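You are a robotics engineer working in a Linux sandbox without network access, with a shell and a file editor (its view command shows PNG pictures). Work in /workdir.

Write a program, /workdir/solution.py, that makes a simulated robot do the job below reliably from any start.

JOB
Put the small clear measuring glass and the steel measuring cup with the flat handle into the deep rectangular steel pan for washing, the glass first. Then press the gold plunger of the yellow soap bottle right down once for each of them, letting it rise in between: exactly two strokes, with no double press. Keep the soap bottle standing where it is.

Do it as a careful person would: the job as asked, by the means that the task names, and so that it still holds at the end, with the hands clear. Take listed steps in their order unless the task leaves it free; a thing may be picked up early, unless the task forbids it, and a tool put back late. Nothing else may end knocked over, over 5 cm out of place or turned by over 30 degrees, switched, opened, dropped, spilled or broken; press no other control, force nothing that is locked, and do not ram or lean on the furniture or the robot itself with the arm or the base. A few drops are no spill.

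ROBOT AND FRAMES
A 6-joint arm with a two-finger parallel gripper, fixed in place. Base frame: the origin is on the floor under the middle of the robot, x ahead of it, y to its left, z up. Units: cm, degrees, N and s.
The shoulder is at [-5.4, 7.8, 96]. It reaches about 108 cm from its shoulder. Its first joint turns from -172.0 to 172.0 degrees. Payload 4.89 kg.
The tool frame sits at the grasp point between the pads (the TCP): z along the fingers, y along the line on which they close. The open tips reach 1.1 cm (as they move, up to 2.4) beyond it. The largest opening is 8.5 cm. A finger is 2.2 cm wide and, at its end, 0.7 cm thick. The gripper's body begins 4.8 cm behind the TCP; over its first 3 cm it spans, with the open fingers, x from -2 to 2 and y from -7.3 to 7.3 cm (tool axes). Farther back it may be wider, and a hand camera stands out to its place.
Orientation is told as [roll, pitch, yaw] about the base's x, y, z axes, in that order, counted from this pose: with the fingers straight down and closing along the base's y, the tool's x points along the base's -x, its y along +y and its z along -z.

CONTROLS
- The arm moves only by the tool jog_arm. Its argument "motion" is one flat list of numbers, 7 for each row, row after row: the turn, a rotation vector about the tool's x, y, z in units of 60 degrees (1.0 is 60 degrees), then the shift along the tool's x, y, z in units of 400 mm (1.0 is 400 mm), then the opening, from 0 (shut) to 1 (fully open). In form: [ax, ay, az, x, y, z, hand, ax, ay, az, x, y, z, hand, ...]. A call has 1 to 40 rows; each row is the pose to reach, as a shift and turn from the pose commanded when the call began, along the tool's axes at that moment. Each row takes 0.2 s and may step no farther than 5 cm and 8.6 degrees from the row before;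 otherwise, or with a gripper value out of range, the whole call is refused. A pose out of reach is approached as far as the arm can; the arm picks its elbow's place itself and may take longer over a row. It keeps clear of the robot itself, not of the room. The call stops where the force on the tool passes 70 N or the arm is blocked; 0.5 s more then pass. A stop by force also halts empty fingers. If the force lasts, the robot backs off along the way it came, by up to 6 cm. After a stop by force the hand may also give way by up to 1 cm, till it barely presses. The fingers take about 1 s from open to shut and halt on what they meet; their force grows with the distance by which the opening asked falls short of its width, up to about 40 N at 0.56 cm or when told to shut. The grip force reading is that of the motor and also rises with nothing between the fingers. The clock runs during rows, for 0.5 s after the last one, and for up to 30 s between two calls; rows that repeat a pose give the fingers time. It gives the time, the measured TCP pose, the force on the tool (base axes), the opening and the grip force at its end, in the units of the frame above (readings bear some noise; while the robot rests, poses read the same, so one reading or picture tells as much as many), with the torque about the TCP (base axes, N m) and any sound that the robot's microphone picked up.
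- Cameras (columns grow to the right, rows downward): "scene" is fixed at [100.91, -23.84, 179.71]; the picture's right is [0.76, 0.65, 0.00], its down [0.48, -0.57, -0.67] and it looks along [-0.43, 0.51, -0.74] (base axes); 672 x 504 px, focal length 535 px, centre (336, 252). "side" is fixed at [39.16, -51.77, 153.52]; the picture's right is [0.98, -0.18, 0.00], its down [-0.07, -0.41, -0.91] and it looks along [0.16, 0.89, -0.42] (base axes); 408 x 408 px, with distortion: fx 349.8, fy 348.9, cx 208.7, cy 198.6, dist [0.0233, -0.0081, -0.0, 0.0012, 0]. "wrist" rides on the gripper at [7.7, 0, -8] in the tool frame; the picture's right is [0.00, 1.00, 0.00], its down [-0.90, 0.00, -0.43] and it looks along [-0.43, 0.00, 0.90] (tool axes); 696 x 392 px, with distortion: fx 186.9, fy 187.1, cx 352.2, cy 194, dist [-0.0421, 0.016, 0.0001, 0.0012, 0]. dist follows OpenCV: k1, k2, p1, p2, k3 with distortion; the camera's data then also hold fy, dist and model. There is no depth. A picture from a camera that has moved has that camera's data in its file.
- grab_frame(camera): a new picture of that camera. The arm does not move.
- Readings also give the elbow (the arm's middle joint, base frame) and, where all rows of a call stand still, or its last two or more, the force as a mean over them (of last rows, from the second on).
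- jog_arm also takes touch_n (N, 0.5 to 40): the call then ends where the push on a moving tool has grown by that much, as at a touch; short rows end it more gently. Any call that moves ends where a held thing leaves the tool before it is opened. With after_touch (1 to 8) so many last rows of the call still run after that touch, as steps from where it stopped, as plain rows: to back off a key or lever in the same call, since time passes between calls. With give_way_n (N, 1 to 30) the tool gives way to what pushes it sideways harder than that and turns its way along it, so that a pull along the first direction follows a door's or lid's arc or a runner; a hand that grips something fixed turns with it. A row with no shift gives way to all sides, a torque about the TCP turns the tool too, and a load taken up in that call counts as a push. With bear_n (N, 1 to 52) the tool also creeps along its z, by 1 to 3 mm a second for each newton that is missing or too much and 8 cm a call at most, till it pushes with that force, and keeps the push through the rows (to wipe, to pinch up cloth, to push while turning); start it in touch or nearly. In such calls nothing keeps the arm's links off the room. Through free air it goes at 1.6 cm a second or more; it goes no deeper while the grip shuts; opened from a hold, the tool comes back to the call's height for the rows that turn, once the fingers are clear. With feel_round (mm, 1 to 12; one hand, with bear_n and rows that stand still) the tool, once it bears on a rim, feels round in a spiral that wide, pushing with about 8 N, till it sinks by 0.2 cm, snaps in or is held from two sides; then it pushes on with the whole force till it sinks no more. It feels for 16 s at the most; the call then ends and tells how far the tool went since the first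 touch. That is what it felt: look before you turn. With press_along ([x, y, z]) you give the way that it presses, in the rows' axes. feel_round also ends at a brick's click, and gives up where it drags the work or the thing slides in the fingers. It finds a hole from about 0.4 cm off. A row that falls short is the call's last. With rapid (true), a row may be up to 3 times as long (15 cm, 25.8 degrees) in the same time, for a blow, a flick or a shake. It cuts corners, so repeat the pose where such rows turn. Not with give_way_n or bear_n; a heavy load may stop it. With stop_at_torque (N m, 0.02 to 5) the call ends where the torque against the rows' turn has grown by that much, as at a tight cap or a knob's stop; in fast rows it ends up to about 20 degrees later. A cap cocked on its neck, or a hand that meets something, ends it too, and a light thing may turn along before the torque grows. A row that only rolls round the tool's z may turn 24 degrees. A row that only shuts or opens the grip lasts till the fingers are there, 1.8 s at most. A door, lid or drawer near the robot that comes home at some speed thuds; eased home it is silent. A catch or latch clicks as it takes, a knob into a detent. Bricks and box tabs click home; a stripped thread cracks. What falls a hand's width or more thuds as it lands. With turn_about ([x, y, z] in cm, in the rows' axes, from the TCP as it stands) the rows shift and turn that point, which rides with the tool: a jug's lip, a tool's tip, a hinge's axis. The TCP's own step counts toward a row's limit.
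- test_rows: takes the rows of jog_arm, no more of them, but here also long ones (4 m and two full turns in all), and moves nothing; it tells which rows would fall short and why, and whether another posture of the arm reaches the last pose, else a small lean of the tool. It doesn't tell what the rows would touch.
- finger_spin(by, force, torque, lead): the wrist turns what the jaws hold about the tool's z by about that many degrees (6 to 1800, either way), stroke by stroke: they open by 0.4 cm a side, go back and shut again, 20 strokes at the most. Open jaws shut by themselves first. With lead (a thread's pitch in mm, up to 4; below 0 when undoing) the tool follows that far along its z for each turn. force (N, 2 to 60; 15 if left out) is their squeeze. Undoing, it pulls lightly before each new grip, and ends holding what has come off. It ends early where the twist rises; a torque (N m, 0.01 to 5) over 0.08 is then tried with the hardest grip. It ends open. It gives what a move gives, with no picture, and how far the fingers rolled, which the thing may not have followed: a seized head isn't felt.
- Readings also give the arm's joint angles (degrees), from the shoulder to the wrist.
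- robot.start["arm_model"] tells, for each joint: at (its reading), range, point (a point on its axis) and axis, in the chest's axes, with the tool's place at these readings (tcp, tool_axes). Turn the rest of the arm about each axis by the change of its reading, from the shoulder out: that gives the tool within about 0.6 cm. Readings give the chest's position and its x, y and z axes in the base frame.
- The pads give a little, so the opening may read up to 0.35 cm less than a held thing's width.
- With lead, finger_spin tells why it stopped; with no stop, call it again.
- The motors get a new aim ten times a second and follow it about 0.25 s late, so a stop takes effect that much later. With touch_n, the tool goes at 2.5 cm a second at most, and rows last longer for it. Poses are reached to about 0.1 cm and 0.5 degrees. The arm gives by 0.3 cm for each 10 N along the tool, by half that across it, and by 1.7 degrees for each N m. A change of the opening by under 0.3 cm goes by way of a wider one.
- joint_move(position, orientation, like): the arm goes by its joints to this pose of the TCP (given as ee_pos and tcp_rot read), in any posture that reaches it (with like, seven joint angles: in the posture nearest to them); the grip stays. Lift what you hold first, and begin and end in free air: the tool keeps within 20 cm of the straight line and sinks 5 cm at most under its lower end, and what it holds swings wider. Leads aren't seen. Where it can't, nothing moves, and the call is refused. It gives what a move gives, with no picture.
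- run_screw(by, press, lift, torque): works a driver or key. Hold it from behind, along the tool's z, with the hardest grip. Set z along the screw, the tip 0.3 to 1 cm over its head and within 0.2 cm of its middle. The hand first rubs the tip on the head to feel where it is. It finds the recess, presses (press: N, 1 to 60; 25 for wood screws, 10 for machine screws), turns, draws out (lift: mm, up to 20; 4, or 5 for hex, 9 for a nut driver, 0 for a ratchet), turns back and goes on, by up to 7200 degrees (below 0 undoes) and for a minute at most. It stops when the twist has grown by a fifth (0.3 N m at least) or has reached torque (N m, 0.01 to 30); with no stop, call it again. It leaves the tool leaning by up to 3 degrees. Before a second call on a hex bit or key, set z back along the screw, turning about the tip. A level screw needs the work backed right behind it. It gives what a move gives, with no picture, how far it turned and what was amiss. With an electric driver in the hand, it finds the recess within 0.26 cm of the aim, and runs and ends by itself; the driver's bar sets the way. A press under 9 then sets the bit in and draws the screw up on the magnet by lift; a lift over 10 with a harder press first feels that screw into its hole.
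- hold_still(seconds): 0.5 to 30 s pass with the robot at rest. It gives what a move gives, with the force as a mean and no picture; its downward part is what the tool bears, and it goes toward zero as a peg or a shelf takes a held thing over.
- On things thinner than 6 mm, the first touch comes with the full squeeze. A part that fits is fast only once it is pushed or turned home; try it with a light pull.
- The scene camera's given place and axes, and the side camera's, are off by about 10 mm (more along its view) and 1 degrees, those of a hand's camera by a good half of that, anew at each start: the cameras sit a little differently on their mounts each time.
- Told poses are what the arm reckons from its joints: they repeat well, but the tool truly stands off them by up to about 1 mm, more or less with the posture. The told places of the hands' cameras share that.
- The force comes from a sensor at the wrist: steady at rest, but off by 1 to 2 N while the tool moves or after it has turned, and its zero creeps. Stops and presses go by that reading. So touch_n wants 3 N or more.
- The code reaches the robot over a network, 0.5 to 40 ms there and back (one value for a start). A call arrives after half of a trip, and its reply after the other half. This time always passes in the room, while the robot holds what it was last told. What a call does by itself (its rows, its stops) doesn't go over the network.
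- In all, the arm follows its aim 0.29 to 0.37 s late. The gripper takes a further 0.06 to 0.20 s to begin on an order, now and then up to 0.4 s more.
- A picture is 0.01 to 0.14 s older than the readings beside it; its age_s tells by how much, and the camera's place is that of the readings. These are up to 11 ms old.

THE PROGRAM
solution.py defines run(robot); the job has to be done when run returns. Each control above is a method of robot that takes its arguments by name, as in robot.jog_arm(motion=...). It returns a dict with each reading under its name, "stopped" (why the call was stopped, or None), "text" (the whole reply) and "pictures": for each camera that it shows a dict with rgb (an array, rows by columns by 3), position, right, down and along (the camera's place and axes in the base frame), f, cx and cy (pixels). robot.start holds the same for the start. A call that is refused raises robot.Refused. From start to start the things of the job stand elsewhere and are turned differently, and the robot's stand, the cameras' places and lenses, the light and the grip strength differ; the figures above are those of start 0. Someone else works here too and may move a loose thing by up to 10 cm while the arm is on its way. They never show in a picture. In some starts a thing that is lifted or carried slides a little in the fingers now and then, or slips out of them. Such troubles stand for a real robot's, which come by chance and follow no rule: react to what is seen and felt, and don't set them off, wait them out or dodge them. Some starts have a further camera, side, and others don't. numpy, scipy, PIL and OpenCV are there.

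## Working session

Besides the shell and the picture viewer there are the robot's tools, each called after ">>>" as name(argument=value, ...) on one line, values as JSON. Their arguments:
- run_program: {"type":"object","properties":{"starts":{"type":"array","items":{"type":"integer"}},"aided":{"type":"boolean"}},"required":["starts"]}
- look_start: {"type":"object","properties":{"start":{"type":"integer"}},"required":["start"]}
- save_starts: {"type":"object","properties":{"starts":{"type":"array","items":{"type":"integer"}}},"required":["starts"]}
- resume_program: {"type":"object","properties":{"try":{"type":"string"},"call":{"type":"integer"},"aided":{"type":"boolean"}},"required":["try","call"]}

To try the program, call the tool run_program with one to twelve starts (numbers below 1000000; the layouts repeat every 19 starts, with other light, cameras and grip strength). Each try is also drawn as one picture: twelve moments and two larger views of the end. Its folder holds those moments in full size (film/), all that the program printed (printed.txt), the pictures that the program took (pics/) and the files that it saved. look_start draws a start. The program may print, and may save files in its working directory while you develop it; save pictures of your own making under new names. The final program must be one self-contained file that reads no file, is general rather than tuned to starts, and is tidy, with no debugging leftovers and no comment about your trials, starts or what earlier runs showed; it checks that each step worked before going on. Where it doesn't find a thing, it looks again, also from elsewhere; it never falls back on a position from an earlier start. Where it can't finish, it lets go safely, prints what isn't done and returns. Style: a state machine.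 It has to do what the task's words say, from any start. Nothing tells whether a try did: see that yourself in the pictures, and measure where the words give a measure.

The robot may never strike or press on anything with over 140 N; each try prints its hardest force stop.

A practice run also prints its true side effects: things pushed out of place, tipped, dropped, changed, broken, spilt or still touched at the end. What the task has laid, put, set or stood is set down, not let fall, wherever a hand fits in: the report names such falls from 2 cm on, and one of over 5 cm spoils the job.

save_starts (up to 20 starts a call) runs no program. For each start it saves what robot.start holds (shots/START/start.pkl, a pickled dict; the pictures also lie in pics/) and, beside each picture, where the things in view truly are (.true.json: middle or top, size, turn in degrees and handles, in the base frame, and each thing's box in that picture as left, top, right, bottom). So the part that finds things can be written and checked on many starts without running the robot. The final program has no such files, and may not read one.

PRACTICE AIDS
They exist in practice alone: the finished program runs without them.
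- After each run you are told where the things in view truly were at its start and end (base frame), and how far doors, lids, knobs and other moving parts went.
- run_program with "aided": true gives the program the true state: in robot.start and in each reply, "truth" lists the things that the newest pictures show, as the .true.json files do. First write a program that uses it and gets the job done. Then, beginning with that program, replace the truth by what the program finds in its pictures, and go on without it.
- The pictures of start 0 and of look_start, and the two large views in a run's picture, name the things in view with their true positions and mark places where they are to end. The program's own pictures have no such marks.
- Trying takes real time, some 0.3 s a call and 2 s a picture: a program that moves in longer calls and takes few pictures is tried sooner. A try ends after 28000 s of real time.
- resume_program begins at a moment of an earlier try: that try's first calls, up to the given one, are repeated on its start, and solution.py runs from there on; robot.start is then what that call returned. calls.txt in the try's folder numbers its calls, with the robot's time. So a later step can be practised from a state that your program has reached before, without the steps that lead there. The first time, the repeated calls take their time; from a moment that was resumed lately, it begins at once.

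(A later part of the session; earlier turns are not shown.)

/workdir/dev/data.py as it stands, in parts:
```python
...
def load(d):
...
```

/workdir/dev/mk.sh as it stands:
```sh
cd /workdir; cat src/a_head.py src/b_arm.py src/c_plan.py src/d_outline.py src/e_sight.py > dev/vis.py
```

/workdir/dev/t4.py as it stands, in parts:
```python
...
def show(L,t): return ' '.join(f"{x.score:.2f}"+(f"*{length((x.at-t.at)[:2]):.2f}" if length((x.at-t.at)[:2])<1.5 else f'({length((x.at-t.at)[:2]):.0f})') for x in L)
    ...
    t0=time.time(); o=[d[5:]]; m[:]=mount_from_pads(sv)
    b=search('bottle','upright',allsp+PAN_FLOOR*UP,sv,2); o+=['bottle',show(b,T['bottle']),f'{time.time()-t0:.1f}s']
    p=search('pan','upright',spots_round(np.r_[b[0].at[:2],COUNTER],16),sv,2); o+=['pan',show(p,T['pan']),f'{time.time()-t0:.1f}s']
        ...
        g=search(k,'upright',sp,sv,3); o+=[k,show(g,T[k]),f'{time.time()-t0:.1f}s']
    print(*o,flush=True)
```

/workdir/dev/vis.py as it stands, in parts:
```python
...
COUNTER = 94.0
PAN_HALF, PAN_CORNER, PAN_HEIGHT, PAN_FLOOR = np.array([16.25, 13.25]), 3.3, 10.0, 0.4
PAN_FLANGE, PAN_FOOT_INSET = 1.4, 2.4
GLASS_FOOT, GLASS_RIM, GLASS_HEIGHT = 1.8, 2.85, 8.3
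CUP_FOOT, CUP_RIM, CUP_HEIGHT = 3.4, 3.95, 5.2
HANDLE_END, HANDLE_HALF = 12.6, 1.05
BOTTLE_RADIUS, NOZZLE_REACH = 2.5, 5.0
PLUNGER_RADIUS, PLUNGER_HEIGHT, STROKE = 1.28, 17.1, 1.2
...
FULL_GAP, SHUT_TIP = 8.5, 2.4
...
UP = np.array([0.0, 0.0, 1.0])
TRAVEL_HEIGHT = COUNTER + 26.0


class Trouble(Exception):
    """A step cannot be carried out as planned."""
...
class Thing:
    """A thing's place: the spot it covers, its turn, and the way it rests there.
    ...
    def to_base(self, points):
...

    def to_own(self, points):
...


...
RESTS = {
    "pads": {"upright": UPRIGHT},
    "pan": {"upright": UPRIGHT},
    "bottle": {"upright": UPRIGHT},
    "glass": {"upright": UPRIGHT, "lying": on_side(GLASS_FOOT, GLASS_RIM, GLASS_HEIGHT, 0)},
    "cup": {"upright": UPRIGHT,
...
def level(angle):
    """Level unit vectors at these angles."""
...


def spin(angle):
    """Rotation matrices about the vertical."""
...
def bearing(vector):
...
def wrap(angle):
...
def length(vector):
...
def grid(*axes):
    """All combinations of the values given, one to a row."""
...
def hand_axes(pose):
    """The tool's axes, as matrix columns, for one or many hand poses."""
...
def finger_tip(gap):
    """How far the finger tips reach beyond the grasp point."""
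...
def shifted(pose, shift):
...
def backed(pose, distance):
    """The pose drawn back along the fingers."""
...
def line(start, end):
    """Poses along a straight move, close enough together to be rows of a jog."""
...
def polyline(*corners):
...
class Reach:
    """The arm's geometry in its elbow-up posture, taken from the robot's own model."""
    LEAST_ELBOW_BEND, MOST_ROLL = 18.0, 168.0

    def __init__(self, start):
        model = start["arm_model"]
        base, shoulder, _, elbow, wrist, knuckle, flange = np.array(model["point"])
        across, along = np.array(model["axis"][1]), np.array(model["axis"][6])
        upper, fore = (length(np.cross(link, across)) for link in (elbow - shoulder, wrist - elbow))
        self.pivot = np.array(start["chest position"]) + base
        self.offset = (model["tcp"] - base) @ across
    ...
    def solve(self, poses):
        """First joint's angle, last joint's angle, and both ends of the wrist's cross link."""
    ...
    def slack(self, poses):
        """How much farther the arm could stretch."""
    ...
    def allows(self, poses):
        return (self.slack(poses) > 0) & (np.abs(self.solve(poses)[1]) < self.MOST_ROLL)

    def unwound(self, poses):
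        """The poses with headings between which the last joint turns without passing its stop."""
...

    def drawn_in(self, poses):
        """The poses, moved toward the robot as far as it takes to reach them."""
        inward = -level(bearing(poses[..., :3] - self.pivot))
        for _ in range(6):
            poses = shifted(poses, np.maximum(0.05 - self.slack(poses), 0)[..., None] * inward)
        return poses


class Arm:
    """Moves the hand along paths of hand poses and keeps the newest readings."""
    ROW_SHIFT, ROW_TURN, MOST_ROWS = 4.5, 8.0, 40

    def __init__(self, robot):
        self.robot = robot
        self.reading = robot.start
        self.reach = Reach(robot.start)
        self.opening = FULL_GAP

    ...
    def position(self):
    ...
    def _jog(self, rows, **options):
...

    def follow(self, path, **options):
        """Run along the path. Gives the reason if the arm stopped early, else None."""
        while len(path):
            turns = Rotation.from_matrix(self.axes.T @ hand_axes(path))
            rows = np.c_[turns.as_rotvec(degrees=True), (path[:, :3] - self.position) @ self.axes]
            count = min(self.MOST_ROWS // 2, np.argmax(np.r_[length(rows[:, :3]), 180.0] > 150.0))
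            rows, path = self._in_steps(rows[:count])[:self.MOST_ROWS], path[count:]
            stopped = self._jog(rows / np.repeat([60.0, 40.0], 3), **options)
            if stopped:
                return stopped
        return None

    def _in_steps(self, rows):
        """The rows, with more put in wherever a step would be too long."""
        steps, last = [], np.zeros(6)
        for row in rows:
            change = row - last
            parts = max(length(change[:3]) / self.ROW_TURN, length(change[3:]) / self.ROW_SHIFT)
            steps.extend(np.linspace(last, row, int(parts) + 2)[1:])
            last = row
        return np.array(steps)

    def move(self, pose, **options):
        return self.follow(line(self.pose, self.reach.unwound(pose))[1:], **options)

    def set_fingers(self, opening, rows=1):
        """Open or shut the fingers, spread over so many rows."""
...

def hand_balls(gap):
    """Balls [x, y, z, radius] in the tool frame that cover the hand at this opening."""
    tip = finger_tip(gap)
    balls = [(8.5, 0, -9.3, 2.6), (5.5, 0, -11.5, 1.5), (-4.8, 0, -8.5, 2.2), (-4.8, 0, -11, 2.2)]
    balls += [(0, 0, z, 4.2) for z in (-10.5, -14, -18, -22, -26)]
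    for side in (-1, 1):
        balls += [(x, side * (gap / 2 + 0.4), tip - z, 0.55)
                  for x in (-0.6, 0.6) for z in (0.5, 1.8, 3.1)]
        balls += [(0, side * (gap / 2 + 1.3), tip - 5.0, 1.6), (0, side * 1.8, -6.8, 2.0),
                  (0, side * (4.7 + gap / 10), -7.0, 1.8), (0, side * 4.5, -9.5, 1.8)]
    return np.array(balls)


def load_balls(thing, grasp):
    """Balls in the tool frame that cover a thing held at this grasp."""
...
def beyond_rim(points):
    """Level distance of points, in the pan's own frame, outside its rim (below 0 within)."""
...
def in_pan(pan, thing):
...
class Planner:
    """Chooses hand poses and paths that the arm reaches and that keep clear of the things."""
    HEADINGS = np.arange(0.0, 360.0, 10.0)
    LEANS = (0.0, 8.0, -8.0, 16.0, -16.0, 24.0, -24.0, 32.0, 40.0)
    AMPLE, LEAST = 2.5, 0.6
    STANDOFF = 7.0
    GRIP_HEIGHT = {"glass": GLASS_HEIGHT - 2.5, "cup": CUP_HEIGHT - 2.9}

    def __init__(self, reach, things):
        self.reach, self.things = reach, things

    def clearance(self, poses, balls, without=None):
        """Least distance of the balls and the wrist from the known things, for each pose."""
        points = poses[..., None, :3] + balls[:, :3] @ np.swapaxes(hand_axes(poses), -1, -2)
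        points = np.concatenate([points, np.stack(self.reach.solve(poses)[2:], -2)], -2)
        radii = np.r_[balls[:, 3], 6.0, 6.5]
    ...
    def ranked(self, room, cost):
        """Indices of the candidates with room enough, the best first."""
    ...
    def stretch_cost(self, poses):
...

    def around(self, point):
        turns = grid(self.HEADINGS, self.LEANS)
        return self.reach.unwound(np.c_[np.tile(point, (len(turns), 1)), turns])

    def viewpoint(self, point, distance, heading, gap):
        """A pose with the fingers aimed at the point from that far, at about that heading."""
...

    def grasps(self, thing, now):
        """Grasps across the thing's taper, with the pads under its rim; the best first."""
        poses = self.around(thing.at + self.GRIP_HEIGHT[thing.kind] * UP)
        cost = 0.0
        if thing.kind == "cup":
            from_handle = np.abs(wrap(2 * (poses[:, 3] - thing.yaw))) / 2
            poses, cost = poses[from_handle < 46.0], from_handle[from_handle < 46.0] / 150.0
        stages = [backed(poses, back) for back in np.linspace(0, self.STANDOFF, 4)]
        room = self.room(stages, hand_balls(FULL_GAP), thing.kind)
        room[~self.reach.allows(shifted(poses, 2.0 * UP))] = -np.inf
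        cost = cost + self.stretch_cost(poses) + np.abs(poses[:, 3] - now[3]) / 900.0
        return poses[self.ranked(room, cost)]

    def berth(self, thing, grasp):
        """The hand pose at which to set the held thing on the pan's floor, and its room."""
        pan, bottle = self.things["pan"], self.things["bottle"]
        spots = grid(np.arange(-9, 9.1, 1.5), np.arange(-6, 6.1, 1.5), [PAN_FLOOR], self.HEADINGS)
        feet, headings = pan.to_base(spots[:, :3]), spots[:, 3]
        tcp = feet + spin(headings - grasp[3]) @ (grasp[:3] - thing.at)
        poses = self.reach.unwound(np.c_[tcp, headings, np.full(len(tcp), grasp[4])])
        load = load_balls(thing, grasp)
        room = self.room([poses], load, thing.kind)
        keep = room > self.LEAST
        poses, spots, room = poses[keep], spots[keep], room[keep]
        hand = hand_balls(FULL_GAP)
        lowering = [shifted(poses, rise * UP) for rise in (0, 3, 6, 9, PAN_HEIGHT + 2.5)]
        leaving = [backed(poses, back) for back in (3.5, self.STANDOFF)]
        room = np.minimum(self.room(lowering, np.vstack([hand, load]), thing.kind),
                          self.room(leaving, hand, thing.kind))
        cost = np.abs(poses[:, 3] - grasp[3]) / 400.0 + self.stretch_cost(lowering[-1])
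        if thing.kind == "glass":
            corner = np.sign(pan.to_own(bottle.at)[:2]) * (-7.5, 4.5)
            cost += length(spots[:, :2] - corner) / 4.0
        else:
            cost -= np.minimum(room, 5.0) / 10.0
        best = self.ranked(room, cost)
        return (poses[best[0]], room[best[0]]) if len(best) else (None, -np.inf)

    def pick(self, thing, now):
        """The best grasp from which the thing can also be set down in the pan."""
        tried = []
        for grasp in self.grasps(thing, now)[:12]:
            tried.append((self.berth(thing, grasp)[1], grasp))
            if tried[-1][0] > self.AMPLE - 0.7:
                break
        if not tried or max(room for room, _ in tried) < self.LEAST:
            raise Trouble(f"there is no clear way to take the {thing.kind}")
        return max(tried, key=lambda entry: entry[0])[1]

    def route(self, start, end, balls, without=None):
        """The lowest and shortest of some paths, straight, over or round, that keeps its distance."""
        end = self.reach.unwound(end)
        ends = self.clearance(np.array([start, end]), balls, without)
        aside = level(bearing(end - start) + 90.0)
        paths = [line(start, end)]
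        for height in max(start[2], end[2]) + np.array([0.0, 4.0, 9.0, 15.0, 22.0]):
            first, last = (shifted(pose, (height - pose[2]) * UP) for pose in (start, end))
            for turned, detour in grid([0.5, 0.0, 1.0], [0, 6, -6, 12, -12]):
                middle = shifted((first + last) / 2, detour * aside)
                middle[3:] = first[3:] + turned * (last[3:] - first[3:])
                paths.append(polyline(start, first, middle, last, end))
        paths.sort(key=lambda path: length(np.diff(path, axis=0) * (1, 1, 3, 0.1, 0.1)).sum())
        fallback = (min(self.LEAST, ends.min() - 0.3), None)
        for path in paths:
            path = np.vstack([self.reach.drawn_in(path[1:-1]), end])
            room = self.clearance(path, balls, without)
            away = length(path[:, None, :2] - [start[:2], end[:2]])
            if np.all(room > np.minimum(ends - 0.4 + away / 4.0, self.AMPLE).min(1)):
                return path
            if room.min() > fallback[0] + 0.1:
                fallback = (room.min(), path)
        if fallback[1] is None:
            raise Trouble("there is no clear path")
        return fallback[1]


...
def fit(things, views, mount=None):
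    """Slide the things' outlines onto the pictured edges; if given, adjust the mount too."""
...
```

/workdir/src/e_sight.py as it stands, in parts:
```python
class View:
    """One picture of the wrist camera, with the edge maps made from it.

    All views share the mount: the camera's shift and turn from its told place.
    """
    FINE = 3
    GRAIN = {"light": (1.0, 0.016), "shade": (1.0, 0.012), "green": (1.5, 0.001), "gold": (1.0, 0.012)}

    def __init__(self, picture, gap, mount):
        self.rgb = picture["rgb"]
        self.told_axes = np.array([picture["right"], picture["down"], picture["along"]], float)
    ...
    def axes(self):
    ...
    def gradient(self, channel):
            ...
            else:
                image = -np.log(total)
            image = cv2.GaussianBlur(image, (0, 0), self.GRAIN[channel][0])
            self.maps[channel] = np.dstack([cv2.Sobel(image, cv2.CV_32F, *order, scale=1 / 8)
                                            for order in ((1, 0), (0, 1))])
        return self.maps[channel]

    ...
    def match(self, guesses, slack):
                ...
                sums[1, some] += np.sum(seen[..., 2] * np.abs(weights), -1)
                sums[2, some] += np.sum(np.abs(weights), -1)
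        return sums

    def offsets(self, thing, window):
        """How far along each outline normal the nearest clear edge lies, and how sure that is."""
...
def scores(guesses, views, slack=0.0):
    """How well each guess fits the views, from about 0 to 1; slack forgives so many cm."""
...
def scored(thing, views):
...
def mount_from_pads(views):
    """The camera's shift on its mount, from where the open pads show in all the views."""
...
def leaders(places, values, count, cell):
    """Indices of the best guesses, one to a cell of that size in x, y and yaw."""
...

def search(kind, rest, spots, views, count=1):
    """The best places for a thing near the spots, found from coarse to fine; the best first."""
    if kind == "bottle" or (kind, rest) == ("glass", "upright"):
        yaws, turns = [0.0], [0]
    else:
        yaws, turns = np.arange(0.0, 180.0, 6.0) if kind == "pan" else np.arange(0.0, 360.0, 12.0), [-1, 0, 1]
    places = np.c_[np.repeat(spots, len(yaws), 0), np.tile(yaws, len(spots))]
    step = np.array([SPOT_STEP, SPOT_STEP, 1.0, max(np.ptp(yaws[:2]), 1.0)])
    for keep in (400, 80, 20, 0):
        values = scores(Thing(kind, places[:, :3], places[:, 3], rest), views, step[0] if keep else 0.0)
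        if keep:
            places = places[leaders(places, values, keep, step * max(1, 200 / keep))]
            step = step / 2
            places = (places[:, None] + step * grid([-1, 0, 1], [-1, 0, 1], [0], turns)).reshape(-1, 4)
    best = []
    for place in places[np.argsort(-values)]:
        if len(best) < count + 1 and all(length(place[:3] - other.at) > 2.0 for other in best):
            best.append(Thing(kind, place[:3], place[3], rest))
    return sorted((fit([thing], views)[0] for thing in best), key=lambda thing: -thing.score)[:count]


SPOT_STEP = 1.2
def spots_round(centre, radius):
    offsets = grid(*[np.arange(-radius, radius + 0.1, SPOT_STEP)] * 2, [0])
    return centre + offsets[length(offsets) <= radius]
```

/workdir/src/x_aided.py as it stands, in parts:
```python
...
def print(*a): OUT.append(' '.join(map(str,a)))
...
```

```bash
cd /workdir && python3 - <<'EOF'
s=open('src/e_sight.py').read()
s=s.replace('''                sums[2, some] += np.sum(np.abs(weights), -1)
        return sums
''','''                sums[2, some] += np.sum(np.abs(weights), -1)
        sums[:2] *= np.minimum(self.NEAR / length(guesses.at - self.eye), 1.0) ** 2
        return sums
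''').replace("    FINE = 3\n","    FINE, NEAR = 3, 48.0\n")
open('src/e_sight.py','w').write(s)
s=open('dev/t4.py').read()
s=s.replace("(r>42)","(r>42)&(r<108)").replace(",f'{time.time()-t0:.1f}s'","").replace("o+=[m]","")
s=s.replace("    print(*o,flush=True)","""    print(*o,flush=True); o=['     ']
    for k in('glass','cup'):
        D={t:(v,T) for t,v,T in V}; t=D[k+'3'][1][k]
        for tags in('12','3','4','9','A'):
            if k+tags[0] not in D: continue
            t=D[k+tags[-1]][1][k]
            o+=[k[0]+tags,show(search(k,'upright',spots_round(t.at+(.3,.4,0),13),[D[k+x][0] for x in tags],2),t),'|']
    print(*o,flush=True)""")
open('dev/t4.py','w').write(s)
EOF
sh dev/mk.sh; (python3 dev/t4.py 0 > /tmp/o0 2>&1 & python3 dev/t4.py 1 > /tmp/o1 2>&1; wait; cat /tmp/o0 /tmp/o1 | sed 's/0\././g')
```

```text
6891
004_start0 bottle .84*.44 .47(24) pan .79*.26 .44(2) glass .61*.22 .28(78) .28(39) cup .58*.40 .47(55) .47(54)
      g12 .67*.12 .20(12) | g3 .57*.19 .42(5) | g4 .54*.28 .39(11) | g9 .67*.20 .39(12) | gA .78*.17 .52(8) | c12 .67*.29 .44(8) | c3 .76*.23 .46(11) | c4 .50(13) .48*.22 | c9 .62*.27 .51(10) | cA .74*.38 .63(11) |
004_start7 bottle .77*.17 .41(32) pan .78*.38 .63(2) glass .51*.24 .30(72) .29(65) cup .55*.15 .45(57)
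      g12 .57*.19 .24(13) | g3 .59*.16 .41(4) | g4 .49*.17 .29(9) | g9 .64*.11 .28(9) | gA .74*.18 .40(10) | c12 .70*.40 .32(7) | c3 .71*.23 .53(14) | c4 .53*.30 .41(13) | c9 .56*.16 .41(9) | cA .66*.16 .44(11) |
005_start21 bottle .89*.04 .48(19) pan .77*.18 .49(4) glass .70*.09 .29(74) .29(28) cup .66*.11 .61(61) .49(50)
      g12 .55*.03 .19(12) | g3 .55*.18 .35(12) | g4 .59*.13 .42(11) | g9 .73*.04 .34(8) | gA .91*.16 .31(8) | c12 .46(9) .43(9) | c3 .39(4) .39(11) | c4 .40(3) .39(4) |
005_start23 bottle .87*.46 .48(34) pan .76*.46 .59*1.01 glass .39*.29 .26(24) .25(77) cup .68*.19 .47(57) .44(64)
      g12 .58*.19 .15(8) | g3 .56*.08 .31(10) | g4 .62*.23 .25(8) | g9 .68*.14 .25(8) | gA .79*.05 .19(6) | c12 .75*.11 .30(8) | c3 .82*.11 .43(10) | c4 .52*.19 .34(12) | c9 .68*.32 .41(11) | cA .70*.02 .52(12) |
005_start25 bottle .87*.11 .40(24) pan .76*.16 .57(4) glass .60*.11 .27(33) .25(56) cup .61*.09 .51(54) .49(52)
      g12 .63*.17 .17(10) | g3 .56*.11 .39(13) | g4 .50*.22 .43(12) | g9 .62*.17 .28(10) | gA .91*.23 .24(7) | c12 .42(2) .39(9) | c3 .55(5) .54(13) | c4 .49*.36 |
005_start27 bottle .87*.30 .48(24) pan .75*.33 .57(5) glass .38*.16 .32(69) .30(24) cup .66*.15 .52(60) .47(57)
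      g12 .42*.12 .29(13) | g3 .59*.18 .42(13) | g4 .56*.20 .26(11) | g9 .64*.05 .29(9) | gA .76*.07 .36*.86 | c12 .67*.20 .38(10) | c3 .77*.16 .54(12) | c4 .69*.09 .34(8) | c9 .65(10) .56*.06 | cA .68*.10 .61(11) |
005_start29 bottle .87*.16 .44(35) pan .73*.47 .43(4) glass .64*.34 .30(81) .29(40) cup .55*.28 .37(57) .36(36)
      g12 .64*.22 .22(7) | g3 .53*.16 .34(6) | g4 .52*.19 .38(11) | g9 .67*.12 .26(8) | gA .76*.13 .43(8) | c12 .72*.03 .29(12) | c3 .82*.18 .50(9) | c4 .45*.14 .34(13) | c9 .74*.33 .35(6) | cA .75*.40 .46(8) |
6891
004_start3 bottle .83*.36 .45(25) pan .73*.18 .50(5) glass .46*.24 .30(25) .28(74) cup .63*.23 .48(56)
      g12 .47*.07 .16(14) | g3 .60*.05 .32(12) | g4 .57*.60 .29(9) | g9 .59*.05 .32(10) | gA .77*.03 .18(11) | c12 .76*.08 .37(13) | c3 .72*.10 .54(12) | c4 .54*.09 .36(12) | c9 .59*.13 .48(10) | cA .75*.22 .53(12) |
005_start20 bottle .78*.16 .44(18) pan .69*.36 .36(4) glass .65*.06 .29(48) .28(49) cup .65*.07 .47(58) .46(49)
      g12 .54*.03 .20(3) | g3 .47*.11 .38(4) | g4 .58*.14 .25(3) | g9 .69*.08 .30(8) | gA .73*.01 .42(8) | c12 .74*.25 .47(8) | c3 .83*.15 .63(12) | c4 .60*.12 .34(11) |
005_start22 bottle .84*.59 .50(90) pan .71*.36 .52(6) glass .46*.29 .30(106) .29(74) cup .67*.16 .51(56)
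      g12 .56*.15 .16(13) | g3 .73*.30 .28(11) | g4 .65*.17 .36(9) | g9 .62*.21 .26(10) | gA .74*.19 .31*1.13 | c12 .76*.19 .41(12) | c3 .76*.14 .51(12) | c4 .58*.16 .39(12) | c9 .65*.16 .40(9) | cA .69*.21 .52(8) |
005_start24 bottle .85*.33 .44(28) pan .74*.34 .43(3) glass .35*.31 .32(65) .29(17) cup .65*.19 .58(57)
      g12 .53*.13 .19(14) | g3 .62*.18 .33(8) | g4 .53*.34 .31(7) | g9 .60*.12 .30(9) | gA .62*.16 .22(8) | c12 .62*.20 .35(11) | c3 .81*.20 .54(9) | c4 .62*.19 .35(2) | c9 .56*.35 .37(13) | cA .76*.18 .46(13) |
005_start26 bottle .82*.36 .50(88) pan .75*.42 .44(4) glass .58*.28 .32(38) .29(76) cup .62*.34 .49(58)
      g12 .65*.23 .25(13) | g3 .55*.18 .33(4) | g4 .57*.19 .29(9) | g9 .71*.18 .26(12) | gA .84*.29 .37(10) | c12 .70*.35 .30(7) | c3 .70*.49 .39(13) | c4 .53*.48 .39(13) | c9 .61*.14 .53(8) | cA .68*.02 .46(9) |
005_start28 bottle .84*.01 .46(22) pan .78*.09 .44(2) glass .61*.11 .33(70) .29(26) cup .68*.09 .55(53)
      g12 .78*.07 .29(8) | g3 .63*.06 .35(3) | g4 .39*.11 .30(12) | g9 .82*.06 .22(9) | gA .78*.16 .47(10) | c12 .72*.09 .38(10) | c3 .73*.21 .55(11) | c4 .64*.11 .48(11) | c9 .62(10) .60*.14 | cA .75*.11 .56(11) |
```

```bash
cd /workdir && cat > dev/t8.py <<'EOF'
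from data import *
import time
np.set_printoptions(suppress=True,precision=2,linewidth=200)
piv=np.array([6.,0,COUNTER])
allsp=spots_round(piv,115); r=length(allsp-piv); az=bearing(allsp-piv); allsp=allsp[(r>42)&(r<108)&(az>-35)&(az<80)]
sig,faint=float(sys.argv[1]),float(sys.argv[2])
View.GRAIN['light']=(1.0,faint)
og=View.gradient
def gr(self,ch):
    if ch not in self.maps:
        g=og(self,ch)
        if sig and ch=='light': self.maps[ch]=g-cv2.GaussianBlur(g,(0,0),sig)
    return self.maps[ch]
R={}
def rec(key,L,t):
    tr=[x for x in L if length((x.at-t.at)[:2])<1.]; fa=[x.score for x in L if length((x.at-t.at)[:2])>2]
    R.setdefault(key,[]).append((tr[0].score if tr else 0,max(fa+[0]),length((tr[0].at-t.at)[:2]) if tr else 9))
for d in sorted(glob.glob('runs/00[45]_*')):
    View.gradient=og
    m,V=load(d); sv=[v for t,v,T in V if t=='survey']; pv=[v for t,v,T in V if t=='pan']; T=V[6][2]
    m[:]=mount_from_pads(sv); View.gradient=gr
    p,b=fit([T['pan'],T['bottle']],sv+pv,m); R.setdefault('pan',[]).append((p.score,0,length(p.at-T['pan'].at)))
    D={t:(v,T) for t,v,T in V}
    for k in('glass','cup'):
        if k=='glass': rec(k+'S',search(k,'upright',allsp[beyond_rim(p.to_own(allsp))>0],sv,3),T[k])
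        for tags in('12','3','9A'):
            if k+tags[0] not in D: continue
            t=D[k+tags[-1]][1][k]
            if t.score>5: continue
            rec(k+tags,search(k,'upright',spots_round(t.at+(.3,.4,0),13),[D[k+x][0] for x in tags],2),t)
print(sig,faint)
for k,v in R.items():
    v=np.array(v); print(f' {k:8s} true min {v[:,0].min():.2f} mean {v[:,0].mean():.2f} false mean {v[:,1].mean():.2f} max {v[:,1].max():.2f} margin {(v[:,0]-v[:,1]).min():.2f} err {np.median(v[:,2]):.2f} {v[:,2].max():.2f}')
EOF
(python3 dev/t8.py 0 0.016 > /tmp/o0 2>&1; python3 dev/t8.py 3 0.016 >> /tmp/o0 2>&1) & (python3 dev/t8.py 3 0.008 > /tmp/o1 2>&1; python3 dev/t8.py 1.8 0.008 >> /tmp/o1 2>&1); wait; cat /tmp/o0 /tmp/o1
```

```text
0.0 0.016
 pan      true min 0.77 mean 0.80 false mean 0.00 max 0.00 margin 0.77 err 0.13 0.34
 glassS   true min 0.34 mean 0.53 false mean 0.30 max 0.33 margin 0.02 err 0.24 0.34
 glass12  true min 0.42 mean 0.58 false mean 0.21 max 0.29 margin 0.13 err 0.13 0.23
 glass3   true min 0.47 mean 0.58 false mean 0.36 max 0.42 margin 0.09 err 0.16 0.30
 glass9A  true min 0.61 mean 0.72 false mean 0.25 max 0.37 margin 0.35 err 0.12 0.21
 cup12    true min 0.62 mean 0.71 false mean 0.36 max 0.48 margin 0.24 err 0.20 0.40
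 cup3     true min 0.69 mean 0.77 false mean 0.51 max 0.63 margin 0.18 err 0.18 0.49
 cup9A    true min 0.61 mean 0.65 false mean 0.39 max 0.53 margin 0.14 err 0.15 0.29
3.0 0.016
 pan      true min 0.66 mean 0.72 false mean 0.00 max 0.00 margin 0.66 err 0.13 0.35
 glassS   true min 0.31 mean 0.51 false mean 0.30 max 0.35 margin 0.03 err 0.22 0.37
 glass12  true min 0.40 mean 0.57 false mean 0.19 max 0.26 margin 0.15 err 0.13 0.22
 glass3   true min 0.43 mean 0.56 false mean 0.32 max 0.38 margin 0.08 err 0.16 0.31
 glass9A  true min 0.57 mean 0.68 false mean 0.25 max 0.37 margin 0.33 err 0.12 0.22
 cup12    true min 0.59 mean 0.65 false mean 0.00 max 0.00 margin 0.59 err 0.20 0.41
 cup3     true min 0.61 mean 0.69 false mean 0.03 max 0.33 margin 0.38 err 0.20 0.32
 cup9A    true min 0.54 mean 0.60 false mean 0.33 max 0.50 margin 0.13 err 0.15 0.30
3.0 0.008
 pan      true min 0.73 mean 0.78 false mean 0.00 max 0.00 margin 0.73 err 0.14 0.35
 glassS   true min 0.33 mean 0.54 false mean 0.31 max 0.37 margin 0.03 err 0.23 0.39
 glass12  true min 0.42 mean 0.59 false mean 0.20 max 0.28 margin 0.18 err 0.13 0.22
 glass3   true min 0.45 mean 0.58 false mean 0.33 max 0.40 margin 0.08 err 0.15 0.31
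 glass9A  true min 0.60 mean 0.71 false mean 0.25 max 0.38 margin 0.34 err 0.13 0.21
 cup12    true min 0.62 mean 0.67 false mean 0.00 max 0.00 margin 0.62 err 0.20 0.43
 cup3     true min 0.66 mean 0.72 false mean 0.06 max 0.39 margin 0.34 err 0.20 0.31
 cup9A    true min 0.57 mean 0.63 false mean 0.38 max 0.58 margin 0.07 err 0.20 0.55
1.8 0.008
 pan      true min 0.65 mean 0.72 false mean 0.00 max 0.00 margin 0.65 err 0.14 0.35
 glassS   true min 0.34 mean 0.52 false mean 0.30 max 0.34 margin 0.06 err 0.19 0.35
 glass12  true min 0.41 mean 0.57 false mean 0.20 max 0.29 margin 0.18 err 0.13 0.24
 glass3   true min 0.42 mean 0.56 false mean 0.32 max 0.39 margin 0.07 err 0.16 0.30
 glass9A  true min 0.58 mean 0.69 false mean 0.24 max 0.36 margin 0.33 err 0.13 0.22
 cup12    true min 0.59 mean 0.65 false mean 0.00 max 0.00 margin 0.59 err 0.20 0.38
 cup3     true min 0.60 mean 0.69 false mean 0.00 max 0.00 margin 0.60 err 0.20 0.35
 cup9A    true min 0.56 mean 0.61 false mean 0.34 max 0.51 margin 0.15 err 0.22 0.32
```

```bash
cd /workdir && python3 - <<'EOF'
s=open('src/e_sight.py').read()
s=s.replace('"light": (1.0, 0.016)','"light": (1.0, 0.012)')
s=s.replace('''            else:
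                image = -np.log(total)
''','''            else:
                image = -np.log(total)
            if channel == "light":
                image -= cv2.GaussianBlur(image, (0, 0), 3.0)
''')
s=s[:s.index('def search(')]+'''def search(kind, rest, spots, views, count=1):
    """The best places for a thing near the spots, found from coarse to fine; the best first."""
    if kind == "bottle" or (kind, rest) == ("glass", "upright"):
        turn, yaws, turns = 1.0, [0.0], [0]
    else:
        turn = 6.0 if kind == "pan" else 12.0
        yaws, turns = turn * np.arange(30), [-1, 0, 1]
    places = np.c_[np.repeat(spots, len(yaws), 0), np.tile(yaws, len(spots))]
    step = np.array([SPOT_STEP, SPOT_STEP, 1.0, turn])
    for keep, cell in ((400, 1.0), (80, 2.5), (20, 10.0)):
        values = scores(Thing(kind, places[:, :3], places[:, 3], rest), views, step[0])
        places = places[leaders(places, values, keep, cell * step)]
        step = step / 2
        places = (places[:, None] + step * grid([-1, 0, 1], [-1, 0, 1], [0], turns)).reshape(-1, 4)
    values = scores(Thing(kind, places[:, :3], places[:, 3], rest), views)
    best = []
    for place in places[np.argsort(-values)]:
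        if len(best) <= count and all(length(place[:3] - other.at) > 2.0 for other in best):
            best.append(Thing(kind, place[:3], place[3], rest))
    return best_first(fit([thing], views)[0] for thing in best)[:count]


def best_first(things):
    return sorted(things, key=lambda thing: -thing.score)


def spots_round(centre, radius):
    """Level places within the radius, as close together as a search needs them."""
    offsets = grid(*[np.arange(-radius, radius + 0.1, SPOT_STEP)] * 2, [0])
    return centre + offsets[length(offsets) <= radius]
'''
open('src/e_sight.py','w').write(s)

s=open('src/a_head.py').read()
s=s.replace("TRAVEL_HEIGHT = COUNTER + 26.0\n","TRAVEL_HEIGHT = COUNTER + 26.0\nSPOT_STEP = 1.2\n")
open('src/a_head.py','w').write(s)

s=open('src/b_arm.py').read()
s=s.replace("LEAST_ELBOW_BEND, MOST_ROLL = 18.0, 168.0","LEAST_ELBOW_BEND, MOST_ROLL, KEEP_OUT = 18.0, 168.0, 42.0")
s=s.replace('''        return (self.slack(poses) > 0) & (np.abs(self.solve(poses)[1]) < self.MOST_ROLL)
''','''        return ((self.slack(poses) > 0) & (np.abs(self.solve(poses)[1]) < self.MOST_ROLL)
                & (length(poses[..., :2]) > self.KEEP_OUT))
''')
s=s[:s.index('    def drawn_in')]+'''    def within(self, poses):
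        """The poses, moved toward the robot or away from it as far as it takes to reach them."""
        outward = level(bearing(poses[..., :3] - self.pivot))
        for _ in range(6):
            push = np.maximum(self.KEEP_OUT - length(poses[..., :2]), 0)
            pull = np.maximum(0.05 - self.slack(poses), 0)
            poses = shifted(poses, (push - pull)[..., None] * outward)
        return poses

'''+s[s.index('\nclass Arm'):]
s=s[:s.index('    def follow')]+'''    def follow(self, path, **options):
        """Run along the path and settle. Gives the reason if the arm stopped early, else None."""
        end = path[-1]
        path = np.vstack([path, end, end])
        while len(path):
            turns = Rotation.from_matrix(self.axes.T @ hand_axes(path))
            rows = np.c_[turns.as_rotvec(degrees=True), (path[:, :3] - self.position) @ self.axes]
            count = min(self.MOST_ROWS - 10, np.argmax(np.r_[length(rows[:, :3]), 180.0] > 150.0))
            rows, path = self._in_steps(rows[:count])[:self.MOST_ROWS], path[count:]
            stopped = self._jog(rows / np.repeat([60.0, 40.0], 3), **options)
            if stopped:
                return stopped
        if length(self.position - end[:3]) > 1.5 or np.abs(self.axes - hand_axes(end)).max() > 0.05:
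            raise Trouble("the hand fell short of its aim")
        return None

'''+s[s.index('    def _in_steps'):]
s=s.replace('''        return self.follow(line(self.pose, self.reach.unwound(pose))[1:], **options)''','''        """Go straight to the pose, as nearly as the arm's reach allows."""
        path = line(self.pose, self.reach.unwound(pose))[1:]
        return self.follow(self.reach.within(path), **options)''')
open('src/b_arm.py','w').write(s)

s=open('src/c_plan.py').read()
s=s.replace('''

def hand_balls(gap):''','''

CAMERA_BALLS = np.array([(8.5, 0, -9.3, 2.6), (5.5, 0, -11.5, 1.5), (-4.8, 0, -8.5, 2.2), (-4.8, 0, -11, 2.2)])


def hand_balls(gap):''',1)
s=s.replace('''    balls = [(8.5, 0, -9.3, 2.6), (5.5, 0, -11.5, 1.5), (-4.8, 0, -8.5, 2.2), (-4.8, 0, -11, 2.2)]
    balls += [(0, 0, z''','''    balls = [(0, 0, z''').replace("    return np.array(balls)\n","    return np.vstack([CAMERA_BALLS, balls])\n")
s=s.replace('''    GRIP_HEIGHT = {"glass": GLASS_HEIGHT - 2.5, "cup": CUP_HEIGHT - 2.9}
''','''    # The point on a thing's axis that the fingers aim at, and how far they go past it.
    GRIPS = {("glass", "upright"): (GLASS_HEIGHT - 0.6, 1.9), ("glass", "lying"): (5.0, 0.0),
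             ("cup", "upright"): (CUP_HEIGHT - 0.5, 2.4), ("cup", "upside down"): (1.0, 1.9),
             ("cup", "lying left"): (2.4, 1.0), ("cup", "lying right"): (2.4, 1.0)}
''')
s=s.replace('''    def around(self, point):
        turns = grid(self.HEADINGS, self.LEANS)''','''    def around(self, point, heading=0.0):
        turns = grid(heading + self.HEADINGS, self.LEANS)''')
s=s[:s.index('    def grasps')]+'''    def grasps(self, thing, now, failed):
        """Grasps across the thing's body, unlike those that failed; the best first."""
        height, depth = self.GRIPS[thing.kind, thing.rest]
        poses = backed(self.around(thing.to_base(height * UP), thing.yaw), -depth)
        askew = np.abs(wrap(2 * (poses[:, 3] - thing.yaw))) / 2
        if thing.rest.startswith("lying"):
            poses, cost = poses[askew < 11.0], askew[askew < 11.0] / 15.0
        elif thing.kind == "cup":
            poses, cost = poses[askew < 51.0], askew[askew < 51.0] / 150.0
        else:
            cost = 0.0
        lean = np.radians(poses[:, 4])
        lowest = finger_tip(WIDTH[thing.kind] - 1.0) * np.cos(lean) + 1.1 * np.abs(np.sin(lean))
        poses[:, 2] = np.maximum(poses[:, 2], thing.at[2] + 0.4 + lowest)
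        stages = [backed(poses, back) for back in np.linspace(0, self.STANDOFF, 4)]
        stages += [shifted(poses, 2.0 * UP), self.reach.within(shifted(poses, 6.0 * UP))]
        room = np.minimum(self.room(stages, hand_balls(FULL_GAP), thing.kind),
                          self.clearance(poses, CAMERA_BALLS))
        cost = cost + self.stretch_cost(poses) + np.abs(poses[:, 3] - now[3]) / 900.0
        for pose in failed:
            cost += 0.5 * (np.abs(poses[:, 3] - pose[3]) < 25.0)
        return poses[self.ranked(room, cost)]

'''+s[s.index('    def berth'):]
s=s.replace("def pick(self, thing, now):","def pick(self, thing, now, failed):").replace("self.grasps(thing, now)[:12]","self.grasps(thing, now, failed)[:12]")
s=s.replace('''    def route(self, start, end, balls, without=None):
        """The lowest and shortest of some paths, straight, over or round, that keeps its distance."""''','''    def pressing(self, now):
        """The hand pose at which the shut fingers just touch the top of the plunger."""
        poses = backed(self.around(self.things["bottle"].to_base(PLUNGER_HEIGHT * UP)), SHUT_TIP)
        poses[:, 2] += 1.1 * np.abs(np.sin(np.radians(poses[:, 4])))
        stages = [shifted(poses, rise * UP) for rise in (-2.0, 4.0)]
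        cost = self.stretch_cost(poses) + np.abs(poses[:, 3] - now[3]) / 600.0
        best = self.ranked(self.room(stages, hand_balls(0.0), "bottle"), cost)
        if not len(best):
            raise Trouble("the plunger is out of reach")
        return poses[best[0]]

    def route(self, start, end, balls, without=None):
        """The lowest and shortest of some paths, over or round the things, that keeps its distance."""''')
s=s.replace("        paths = [line(start, end)]\n","        paths = [line(start, end)] if min(start[2], end[2]) > COUNTER + 12.0 else []\n")
s=s.replace("self.reach.drawn_in(","self.reach.within(")
open('src/c_plan.py','w').write(s)
s=open('src/a_head.py').read()
s=s.replace("BOTTLE_RADIUS,","WIDTH = {\"glass\": 2 * GLASS_RIM, \"cup\": 2 * CUP_RIM}\nBOTTLE_RADIUS,",1)
open('src/a_head.py','w').write(s)
EOF
cat > src/f_job.py <<'EOF'


class Job:
    """The job as a state machine: each state is a method that returns the next state."""
    SURE = {"pan": 0.5, "bottle": 0.6, "glass": 0.37, "cup": 0.48}
    SWEEPS = ((66.0, 33.0, (54, 32, 10, -12)), (72.0, 30.0, (64, 43, 21, -1, -23)),
              (58.0, 38.0, (70, 45, 20, -5, -30)))
    CARRY_HEIGHT = PAN_HEIGHT + 3.5
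    MOST_SETBACKS, MOST_SWEEPS = 14, 7

    def __init__(self, robot):
        self.robot, self.arm = robot, Arm(robot)
        self.things = {}
        self.plan = Planner(self.arm.reach, self.things)
        self.mount = np.zeros(6)
        self.waiting, self.strokes = ["glass", "cup"], 0
        self.leads = {kind: [] for kind in self.waiting}
        self.views, self.failed = [], []
        self.grasp = self.berth = self.press_pose = None
        self.held = self.handled = self.laid = False
        self.setbacks = self.sweeps = self.looks = 0

    def run(self):
        state = self.survey
        while state:
            try:
                state = state()
            except (Trouble, self.robot.Refused) as trouble:
                print(f"Setback in {state.__name__}: {trouble}")
                self.setbacks += 1
                if state == self.give_up:
                    state = self.report
                else:
                    state = self.recover if self.setbacks < self.MOST_SETBACKS else self.give_up

    @property
    def kind(self):
        """The thing whose turn it is."""
        return self.waiting[0]

    # Moving and looking.

    def go(self, pose, load=None, without=None):
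        balls = hand_balls(max(self.arm.opening, self.arm.gap))
        balls = balls if load is None else np.vstack([balls, load])
        self.expect_free(self.arm.follow(self.plan.route(self.arm.pose, pose, balls, without)))

    def expect_free(self, stopped):
        if stopped:
            raise Trouble(stopped)

    def check_hold(self):
        if self.arm.gap < WIDTH[self.kind] / 2:
            raise Trouble(f"the {self.kind} has slipped out")

    def snap(self):
        picture = self.robot.grab_frame(camera="wrist")["pictures"]["wrist"]
        return View(picture, self.arm.gap, self.mount)

    def look(self, point, distance, headings):
        """Views of the point from headings that count from the way out of the robot."""
        outward = bearing(point - self.arm.reach.pivot)
        if abs(outward + headings[0] - self.arm.pose[3]) > abs(outward + headings[-1] - self.arm.pose[3]):
            headings = headings[::-1]
        views = []
        for heading in headings:
            self.go(self.plan.viewpoint(point, distance, outward + heading, self.arm.opening))
            views.append(self.snap())
        return views

    def sweep(self):
        """Views of the whole counter, from other places each time."""
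        radius, height, azimuths = self.SWEEPS[self.sweeps % len(self.SWEEPS)]
        self.sweeps += 1
        pivot = self.arm.reach.pivot
        if bearing(self.arm.position - pivot) < np.mean(azimuths):
            azimuths = azimuths[::-1]
        views = []
        for azimuth in azimuths:
            place = pivot + radius * level(float(azimuth))
            self.go(np.r_[place[:2], COUNTER + height, azimuth + 180.0, -12.0])
            views.append(self.snap())
        return views

    def counter_spots(self):
        foot = np.r_[self.arm.reach.pivot[:2], COUNTER]
        spots = spots_round(foot, 106.0)
        return spots[(length(spots - foot) > 42.0) & (np.abs(bearing(spots - foot) - 22.0) < 60.0)]

    def candidates(self, kind, spots, views, count=1):
        """Where the glass or cup may be, on the counter or in the pan; fallen over only if handled."""
        rim = beyond_rim(self.things["pan"].to_own(spots))
        spots = np.c_[spots[:, :2], COUNTER + PAN_FLOOR * (rim < 0)]
        handled = self.handled and kind == self.kind
        spots = spots[(rim > 0) | (handled & (rim < -PAN_FOOT_INSET - 1.0))]
        found = search(kind, "upright", spots, views, count) if len(spots) else []
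        if handled and (count > 1 or found[0].score < self.SURE[kind] + 0.12):
            for rest in list(RESTS[kind])[1:]:
                found += search(kind, rest, spots, views, count)
        return best_first(found)[:count]

    def has_moved(self, kind, views):
        """Check a known thing against new views; if it clearly stands elsewhere, note its new place."""
        old = scored(self.things[kind], views)
        if old.score > self.SURE[kind]:
            return False
        new = search(kind, old.rest, spots_round(old.at, 12.0), views)[0]
        if new.score < max(self.SURE[kind] + 0.05, old.score + 0.2) or length(new.at - old.at) < 0.7:
            return False
        self.things[kind] = new
        return True

    # The states.

    def survey(self):
        """Find the pan and the bottle, learn how the camera sits, and gather leads for the rest."""
        if self.sweeps >= self.MOST_SWEEPS:
            return self.give_up
        views, spots = self.sweep(), self.counter_spots()
        if self.sweeps == 1:
            self.mount[:] = mount_from_pads(views)
        bottle = search("bottle", "upright", spots + PAN_FLOOR * UP, views)[0]
        pan = search("pan", "upright", spots_round(bottle.at - PAN_FLOOR * UP, 17.0), views)[0]
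        if min(pan.score - self.SURE["pan"], bottle.score - self.SURE["bottle"]) < 0:
            raise Trouble("the pan with the soap bottle is not in sight")
        first = "pan" not in self.things
        self.things.update(pan=pan, bottle=bottle)
        if first:
            close = self.look(pan.at + PAN_HEIGHT * UP, 19.0, (70.0, 180.0, 290.0))
            self.things["pan"], self.things["bottle"] = fit([pan, bottle], views + close, self.mount)
        for kind in self.waiting:
            self.leads[kind] = self.candidates(kind, spots, views, 3)
            self.things[kind] = self.leads[kind][0]
        return self.find if self.waiting else self.aim

    def find(self):
        """Follow the leads with two close views each, until the thing is seen beyond doubt."""
        leads, kind = self.leads[self.kind], self.kind
        while leads:
            thing = leads.pop(0)
            for _ in range(3):
                turn = 35.0 * (0, -1, 1)[self.looks % 3]
                self.looks += 1
                self.views = self.look(thing.at + 4.0 * UP, 17.0, (130.0 + turn, 230.0 + turn))
                spots = spots_round(thing.at, 14.0)
                found = self.candidates(kind, spots, self.views)
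                if found and found[0].score > self.SURE[kind]:
                    self.things[kind] = found[0]
                    return self.next_step if self.laid and in_pan(self.things["pan"], found[0]) else self.approach
                found = self.candidates(kind, spots, self.views[-1:])
                if not found or found[0].score < self.SURE[kind]:
                    break
                thing = found[0]
        return self.survey

    def approach(self):
        """Bring the open hand over the thing and make sure that it is still there."""
        for other in ("pan", *self.waiting[1:]):
            self.has_moved(other, self.views)
        thing = self.things[self.kind]
        self.leads[self.kind], self.laid = [thing], False
        self.grasp = self.plan.pick(thing, self.arm.pose, self.failed)
        self.go(backed(self.grasp, self.plan.STANDOFF))
        view = self.snap()
        if self.has_moved(self.kind, [view]):
            self.leads[self.kind] = [self.things[self.kind]]
            return self.find
        self.failed.append(self.grasp)
        exact = fit([thing], self.views + [view])[0]
        if scored(exact, [view]).score < self.SURE[self.kind] - 0.08:
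            raise Trouble(f"the {self.kind} is not clearly in sight")
        self.things[self.kind] = exact
        self.grasp = shifted(self.grasp, exact.at - thing.at)
        return self.grip

    def grip(self):
        """Lower the hand round the thing, shut it, and check the width."""
        arm, thing = self.arm, self.things[self.kind]
        self.handled = True
        path = polyline(arm.pose, backed(self.grasp, self.plan.STANDOFF - 0.5), self.grasp)
        self.expect_free(arm.follow(path[1:], touch_n=5.0))
        if scored(thing, [self.snap()]).score < 0.2:
            raise Trouble(f"the {self.kind} is not between the fingers")
        arm.set_fingers(0.0, 6)
        if not -1.3 < arm.gap - WIDTH[self.kind] < 0.4:
            raise Trouble(f"the fingers did not close across the {self.kind}")
        self.grasp, self.held = arm.pose, True
        self.expect_free(arm.move(shifted(self.grasp, 2.0 * UP)))
        return self.carry

    def carry(self):
        """Take the thing to above a free place in the pan."""
        thing = self.things[self.kind]
        self.check_hold()
        self.berth = self.plan.berth(thing, self.grasp)[0]
        if self.berth is None:
            raise Trouble(f"there is no room for the {self.kind} in the pan")
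        self.go(shifted(self.berth, self.CARRY_HEIGHT * UP), load_balls(thing, self.grasp), self.kind)
        self.check_hold()
        views = [self.snap()]
        moved = [self.has_moved(kind, views) for kind in ("pan", "bottle")]
        return self.carry if any(moved) else self.lower

    def lower(self):
        """Set the thing on the pan's floor by touch, let go, and draw back."""
        arm = self.arm
        for push in (4.0, 7.0, 7.0):
            before = arm.position[2]
            touched = arm.move(shifted(self.berth, -1.5 * UP), touch_n=push)
            self.check_hold()
            height = arm.position[2] - self.berth[2]
            if not touched or height < 0.6 or before - arm.position[2] < 0.3:
                break
        if not touched or height > 4.5:
            raise Trouble(f"the {self.kind} did not come to rest on the pan's floor")
        thing, turn = self.things[self.kind], self.berth[3] - self.grasp[3]
        thing = replace(thing, at=self.berth[:3] + spin(turn) @ (thing.at - self.grasp[:3]), yaw=thing.yaw + turn)
        self.things[self.kind], self.leads[self.kind] = thing, [thing]
        arm.set_fingers(FULL_GAP, 6)
        self.held, self.laid = False, True
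        self.expect_free(arm.move(backed(arm.pose, self.plan.STANDOFF)))
        return self.find

    def next_step(self):
        """The thing has been seen in the pan: go on to the next one, or to the soap."""
        self.waiting.pop(0)
        self.failed, self.handled, self.laid = [], False, False
        return self.find if self.waiting else self.aim

    def aim(self):
        """Find the plunger from close by and bring the shut fingers over it."""
        self.arm.set_fingers(0.0)
        views = self.look(self.things["bottle"].to_base(PLUNGER_HEIGHT * UP), 10.0, (110.0, 230.0))
        bottle = search("bottle", "upright", spots_round(self.things["bottle"].at, 12.0), views)[0]
        if bottle.score < self.SURE["bottle"]:
            return self.survey
        self.things["bottle"] = bottle
        self.press_pose = self.plan.pressing(self.arm.pose)
        self.go(shifted(self.press_pose, 4.0 * UP), without="bottle")
        return self.press

    def press(self):
        """One stroke: down in one go until the plunger bottoms, then up and clear of it."""
        arm, top = self.arm, self.press_pose
        if scored(self.things["bottle"], [self.snap()]).score < self.SURE["bottle"] - 0.15:
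            raise Trouble("the plunger is not under the fingers")
        self.expect_free(arm.move(shifted(top, 1.0 * UP)))
        idle = arm.rest()
        arm.follow(np.linspace(arm.pose, shifted(top, -(STROKE + 0.7) * UP), 16)[1:], touch_n=35.0)
        for _ in range(6):
            force, depth = arm.rest() - idle, top[2] - arm.position[2]
            if force > 20.0 or depth > STROKE + 1.0:
                break
            arm.move(shifted(arm.pose, -0.25 * UP))
        bottomed = force > 15.0 and abs(depth - STROKE) < 0.6
        self.strokes += bottomed
        self.expect_free(arm.move(shifted(top, 4.0 * UP)))
        if not bottomed:
            raise Trouble("the plunger did not go down")
        arm.rest(1.0)
        return self.press if self.strokes < 2 else self.withdraw

    def withdraw(self):
        self.rise()
        return self.report

    def rise(self):
        pose = self.arm.pose
        self.expect_free(self.arm.move(shifted(pose, max(TRAVEL_HEIGHT - pose[2], 0.0) * UP)))

    def let_go(self):
        """Free the hand: put a held thing back where it was taken, and draw away."""
        arm = self.arm
        if self.held and arm.gap < WIDTH[self.kind] / 2:
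            self.leads[self.kind] = [replace(self.things[self.kind], at=np.r_[arm.position[:2], COUNTER])]
            self.things.pop(self.kind)
        elif self.held:
            load = load_balls(self.things[self.kind], self.grasp)
            self.go(self.arm.reach.within(shifted(self.grasp, 4.0 * UP)), load, self.kind)
            arm.move(shifted(self.grasp, -1.0 * UP), touch_n=4.0)
        self.held = False
        arm.set_fingers(FULL_GAP, 6)
        if arm.position[2] < TRAVEL_HEIGHT - 4.0:
            self.expect_free(arm.move(backed(arm.pose, self.plan.STANDOFF)))

    def recover(self):
        self.let_go()
        if "pan" not in self.things:
            return self.survey
        return self.find if self.waiting else self.aim if self.strokes < 2 else self.withdraw

    def give_up(self):
        self.let_go()
        return self.withdraw

    def report(self):
        undone = [f"the {kind} is not in the pan" for kind in self.waiting]
        if self.strokes < 2:
            undone.append(f"{self.strokes} of the 2 soap strokes are made")
        print("Not done: " + "; ".join(undone) if undone else "Done.")


def run(robot):
    Job(robot).run()
EOF
cat > src/x_log.py <<'EOF'


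# ---- dev logging tail ----
import pickle, time, builtins, traceback
np.set_printoptions(suppress=True, precision=2)
OUT = []
def print(*a): OUT.append(' '.join(map(str, a)))
def _truth(r, old):
    for t in r.get('truth', []):
        n = t['name']; c = np.array(t['centre'], float)
        if n == 'steel pan': k = Thing('pan', np.r_[c[:2], COUNTER], t['yaw'])
        elif n == 'measuring glass': k = Thing('glass', np.r_[c[:2], t['foot_top_z'][0]], 0., 'upright', t['tilt'])
        elif n == 'measuring cup': k = Thing('cup', np.r_[c[:2], t['foot_top_z'][0]] - 4.35 * level(t['yaw']), t['yaw'], 'upright', t['tilt'])
        elif n == 'soap pump': k = Thing('bottle', np.r_[t['handles'][0][:2], COUNTER + PAN_FLOOR])
        else: continue
        o = old.get(k.kind)
        if o is not None and (length(o.at - k.at) > 0.12 or abs(o.score - k.score) > 2): print('      truth', k.kind, o.at, '->', k.at, 'd %.1f' % length(o.at - k.at), 'yaw', t.get('yaw'), 'tilt', t.get('tilt'))
        old[k.kind] = k
class Proxy:
    def __init__(s, r): s.r = r; s.start = r.start; s.Refused = r.Refused; s.log = []; s.T = {}; s.tag = ''; s.last = r.start; _truth(r.start, s.T)
    def grab_frame(s, **k):
        r = s.r.grab_frame(**k); _truth(r, s.T); p = dict(r['pictures']['wrist']); p['rgb'] = cv2.imencode('.png', p['rgb'])[1]
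        s.log.append((s.tag, dict(pictures={'wrist': p}, truth=r.get('truth', [])), s.last, s.job.mount.copy())); return r
    def __getattr__(s, n):
        def f(**k):
            r = s.last = getattr(s.r, n)(**k)
            if r['stopped'] or r.get('sound'): print('    stop', r['time_s'], r['ee_pos'], r['ft_force'], r['finger_gap'], str(r['stopped'])[:70], r.get('sound', ''))
            if n == 'hold_still' and s.tag == 'press': print('    rest', r['ee_pos'][2], r['ft_force'])
            return r
        return f
def run(robot):
    px = Proxy(robot); j = px.job = Job(px); seq = []
    def desc(t):
        T = px.T.get(t.kind)
        return f"{t.kind} {t.rest[:7]} {t.at[:2]} y{t.yaw:.0f} s{t.score:.2f}" + (f" err {length((t.at - T.at)[:2]):.2f}" if T else '')
    def wrapped(name):
        f = getattr(j, name)
        def g():
            px.tag = name; seq.append(name[:2]); print(name, px.last['time_s'], j.arm.pose.round(1), 'gap', j.arm.gap, 'pic', len(px.log)); return f()
        g.__name__ = name; setattr(j, name, g)
    for n in 'survey find approach grip carry lower next_step aim press withdraw recover give_up report'.split(): wrapped(n)
    G = globals(); s0, c0 = G['search'], G['scored']; depth = [0]
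    def s1(kind, rest, spots, views, count=1):
        depth[0] += 1; r = s0(kind, rest, spots, views, count); depth[0] -= 1; print('   search', len(views), *[desc(t) + ' |' for t in r]); return r
    def c1(t, views):
        r = c0(t, views)
        if not depth[0]: print('   scored', len(views), desc(r))
        return r
    G['search'], G['scored'] = s1, c1
    try: j.run()
    except Exception: print(traceback.format_exc()); builtins.print(OUT[-1][-600:])
    finally:
        pickle.dump(px.log, open('log2.pkl', 'wb')); open('out.txt', 'w').write('\n'.join(OUT) + '\n')
        builtins.print(' '.join(seq), '|', *[o[:60] for o in OUT if o.startswith(('Setback', 'Done', 'Not done'))])
EOF
cat > dev/mk.sh <<'EOF'
cd /workdir; cat src/a_head.py src/b_arm.py src/c_plan.py src/d_outline.py src/e_sight.py src/f_job.py > dev/vis.py
if [ "$1" = dev ]; then cat dev/vis.py src/x_log.py > solution.py; fi
if [ "$1" = final ]; then cp dev/vis.py solution.py; fi
python3 -c "import sys; sys.path.insert(0,'dev'); import vis"
EOF
sh dev/mk.sh dev; wc -l solution.py
```

```text
1179 solution.py
```

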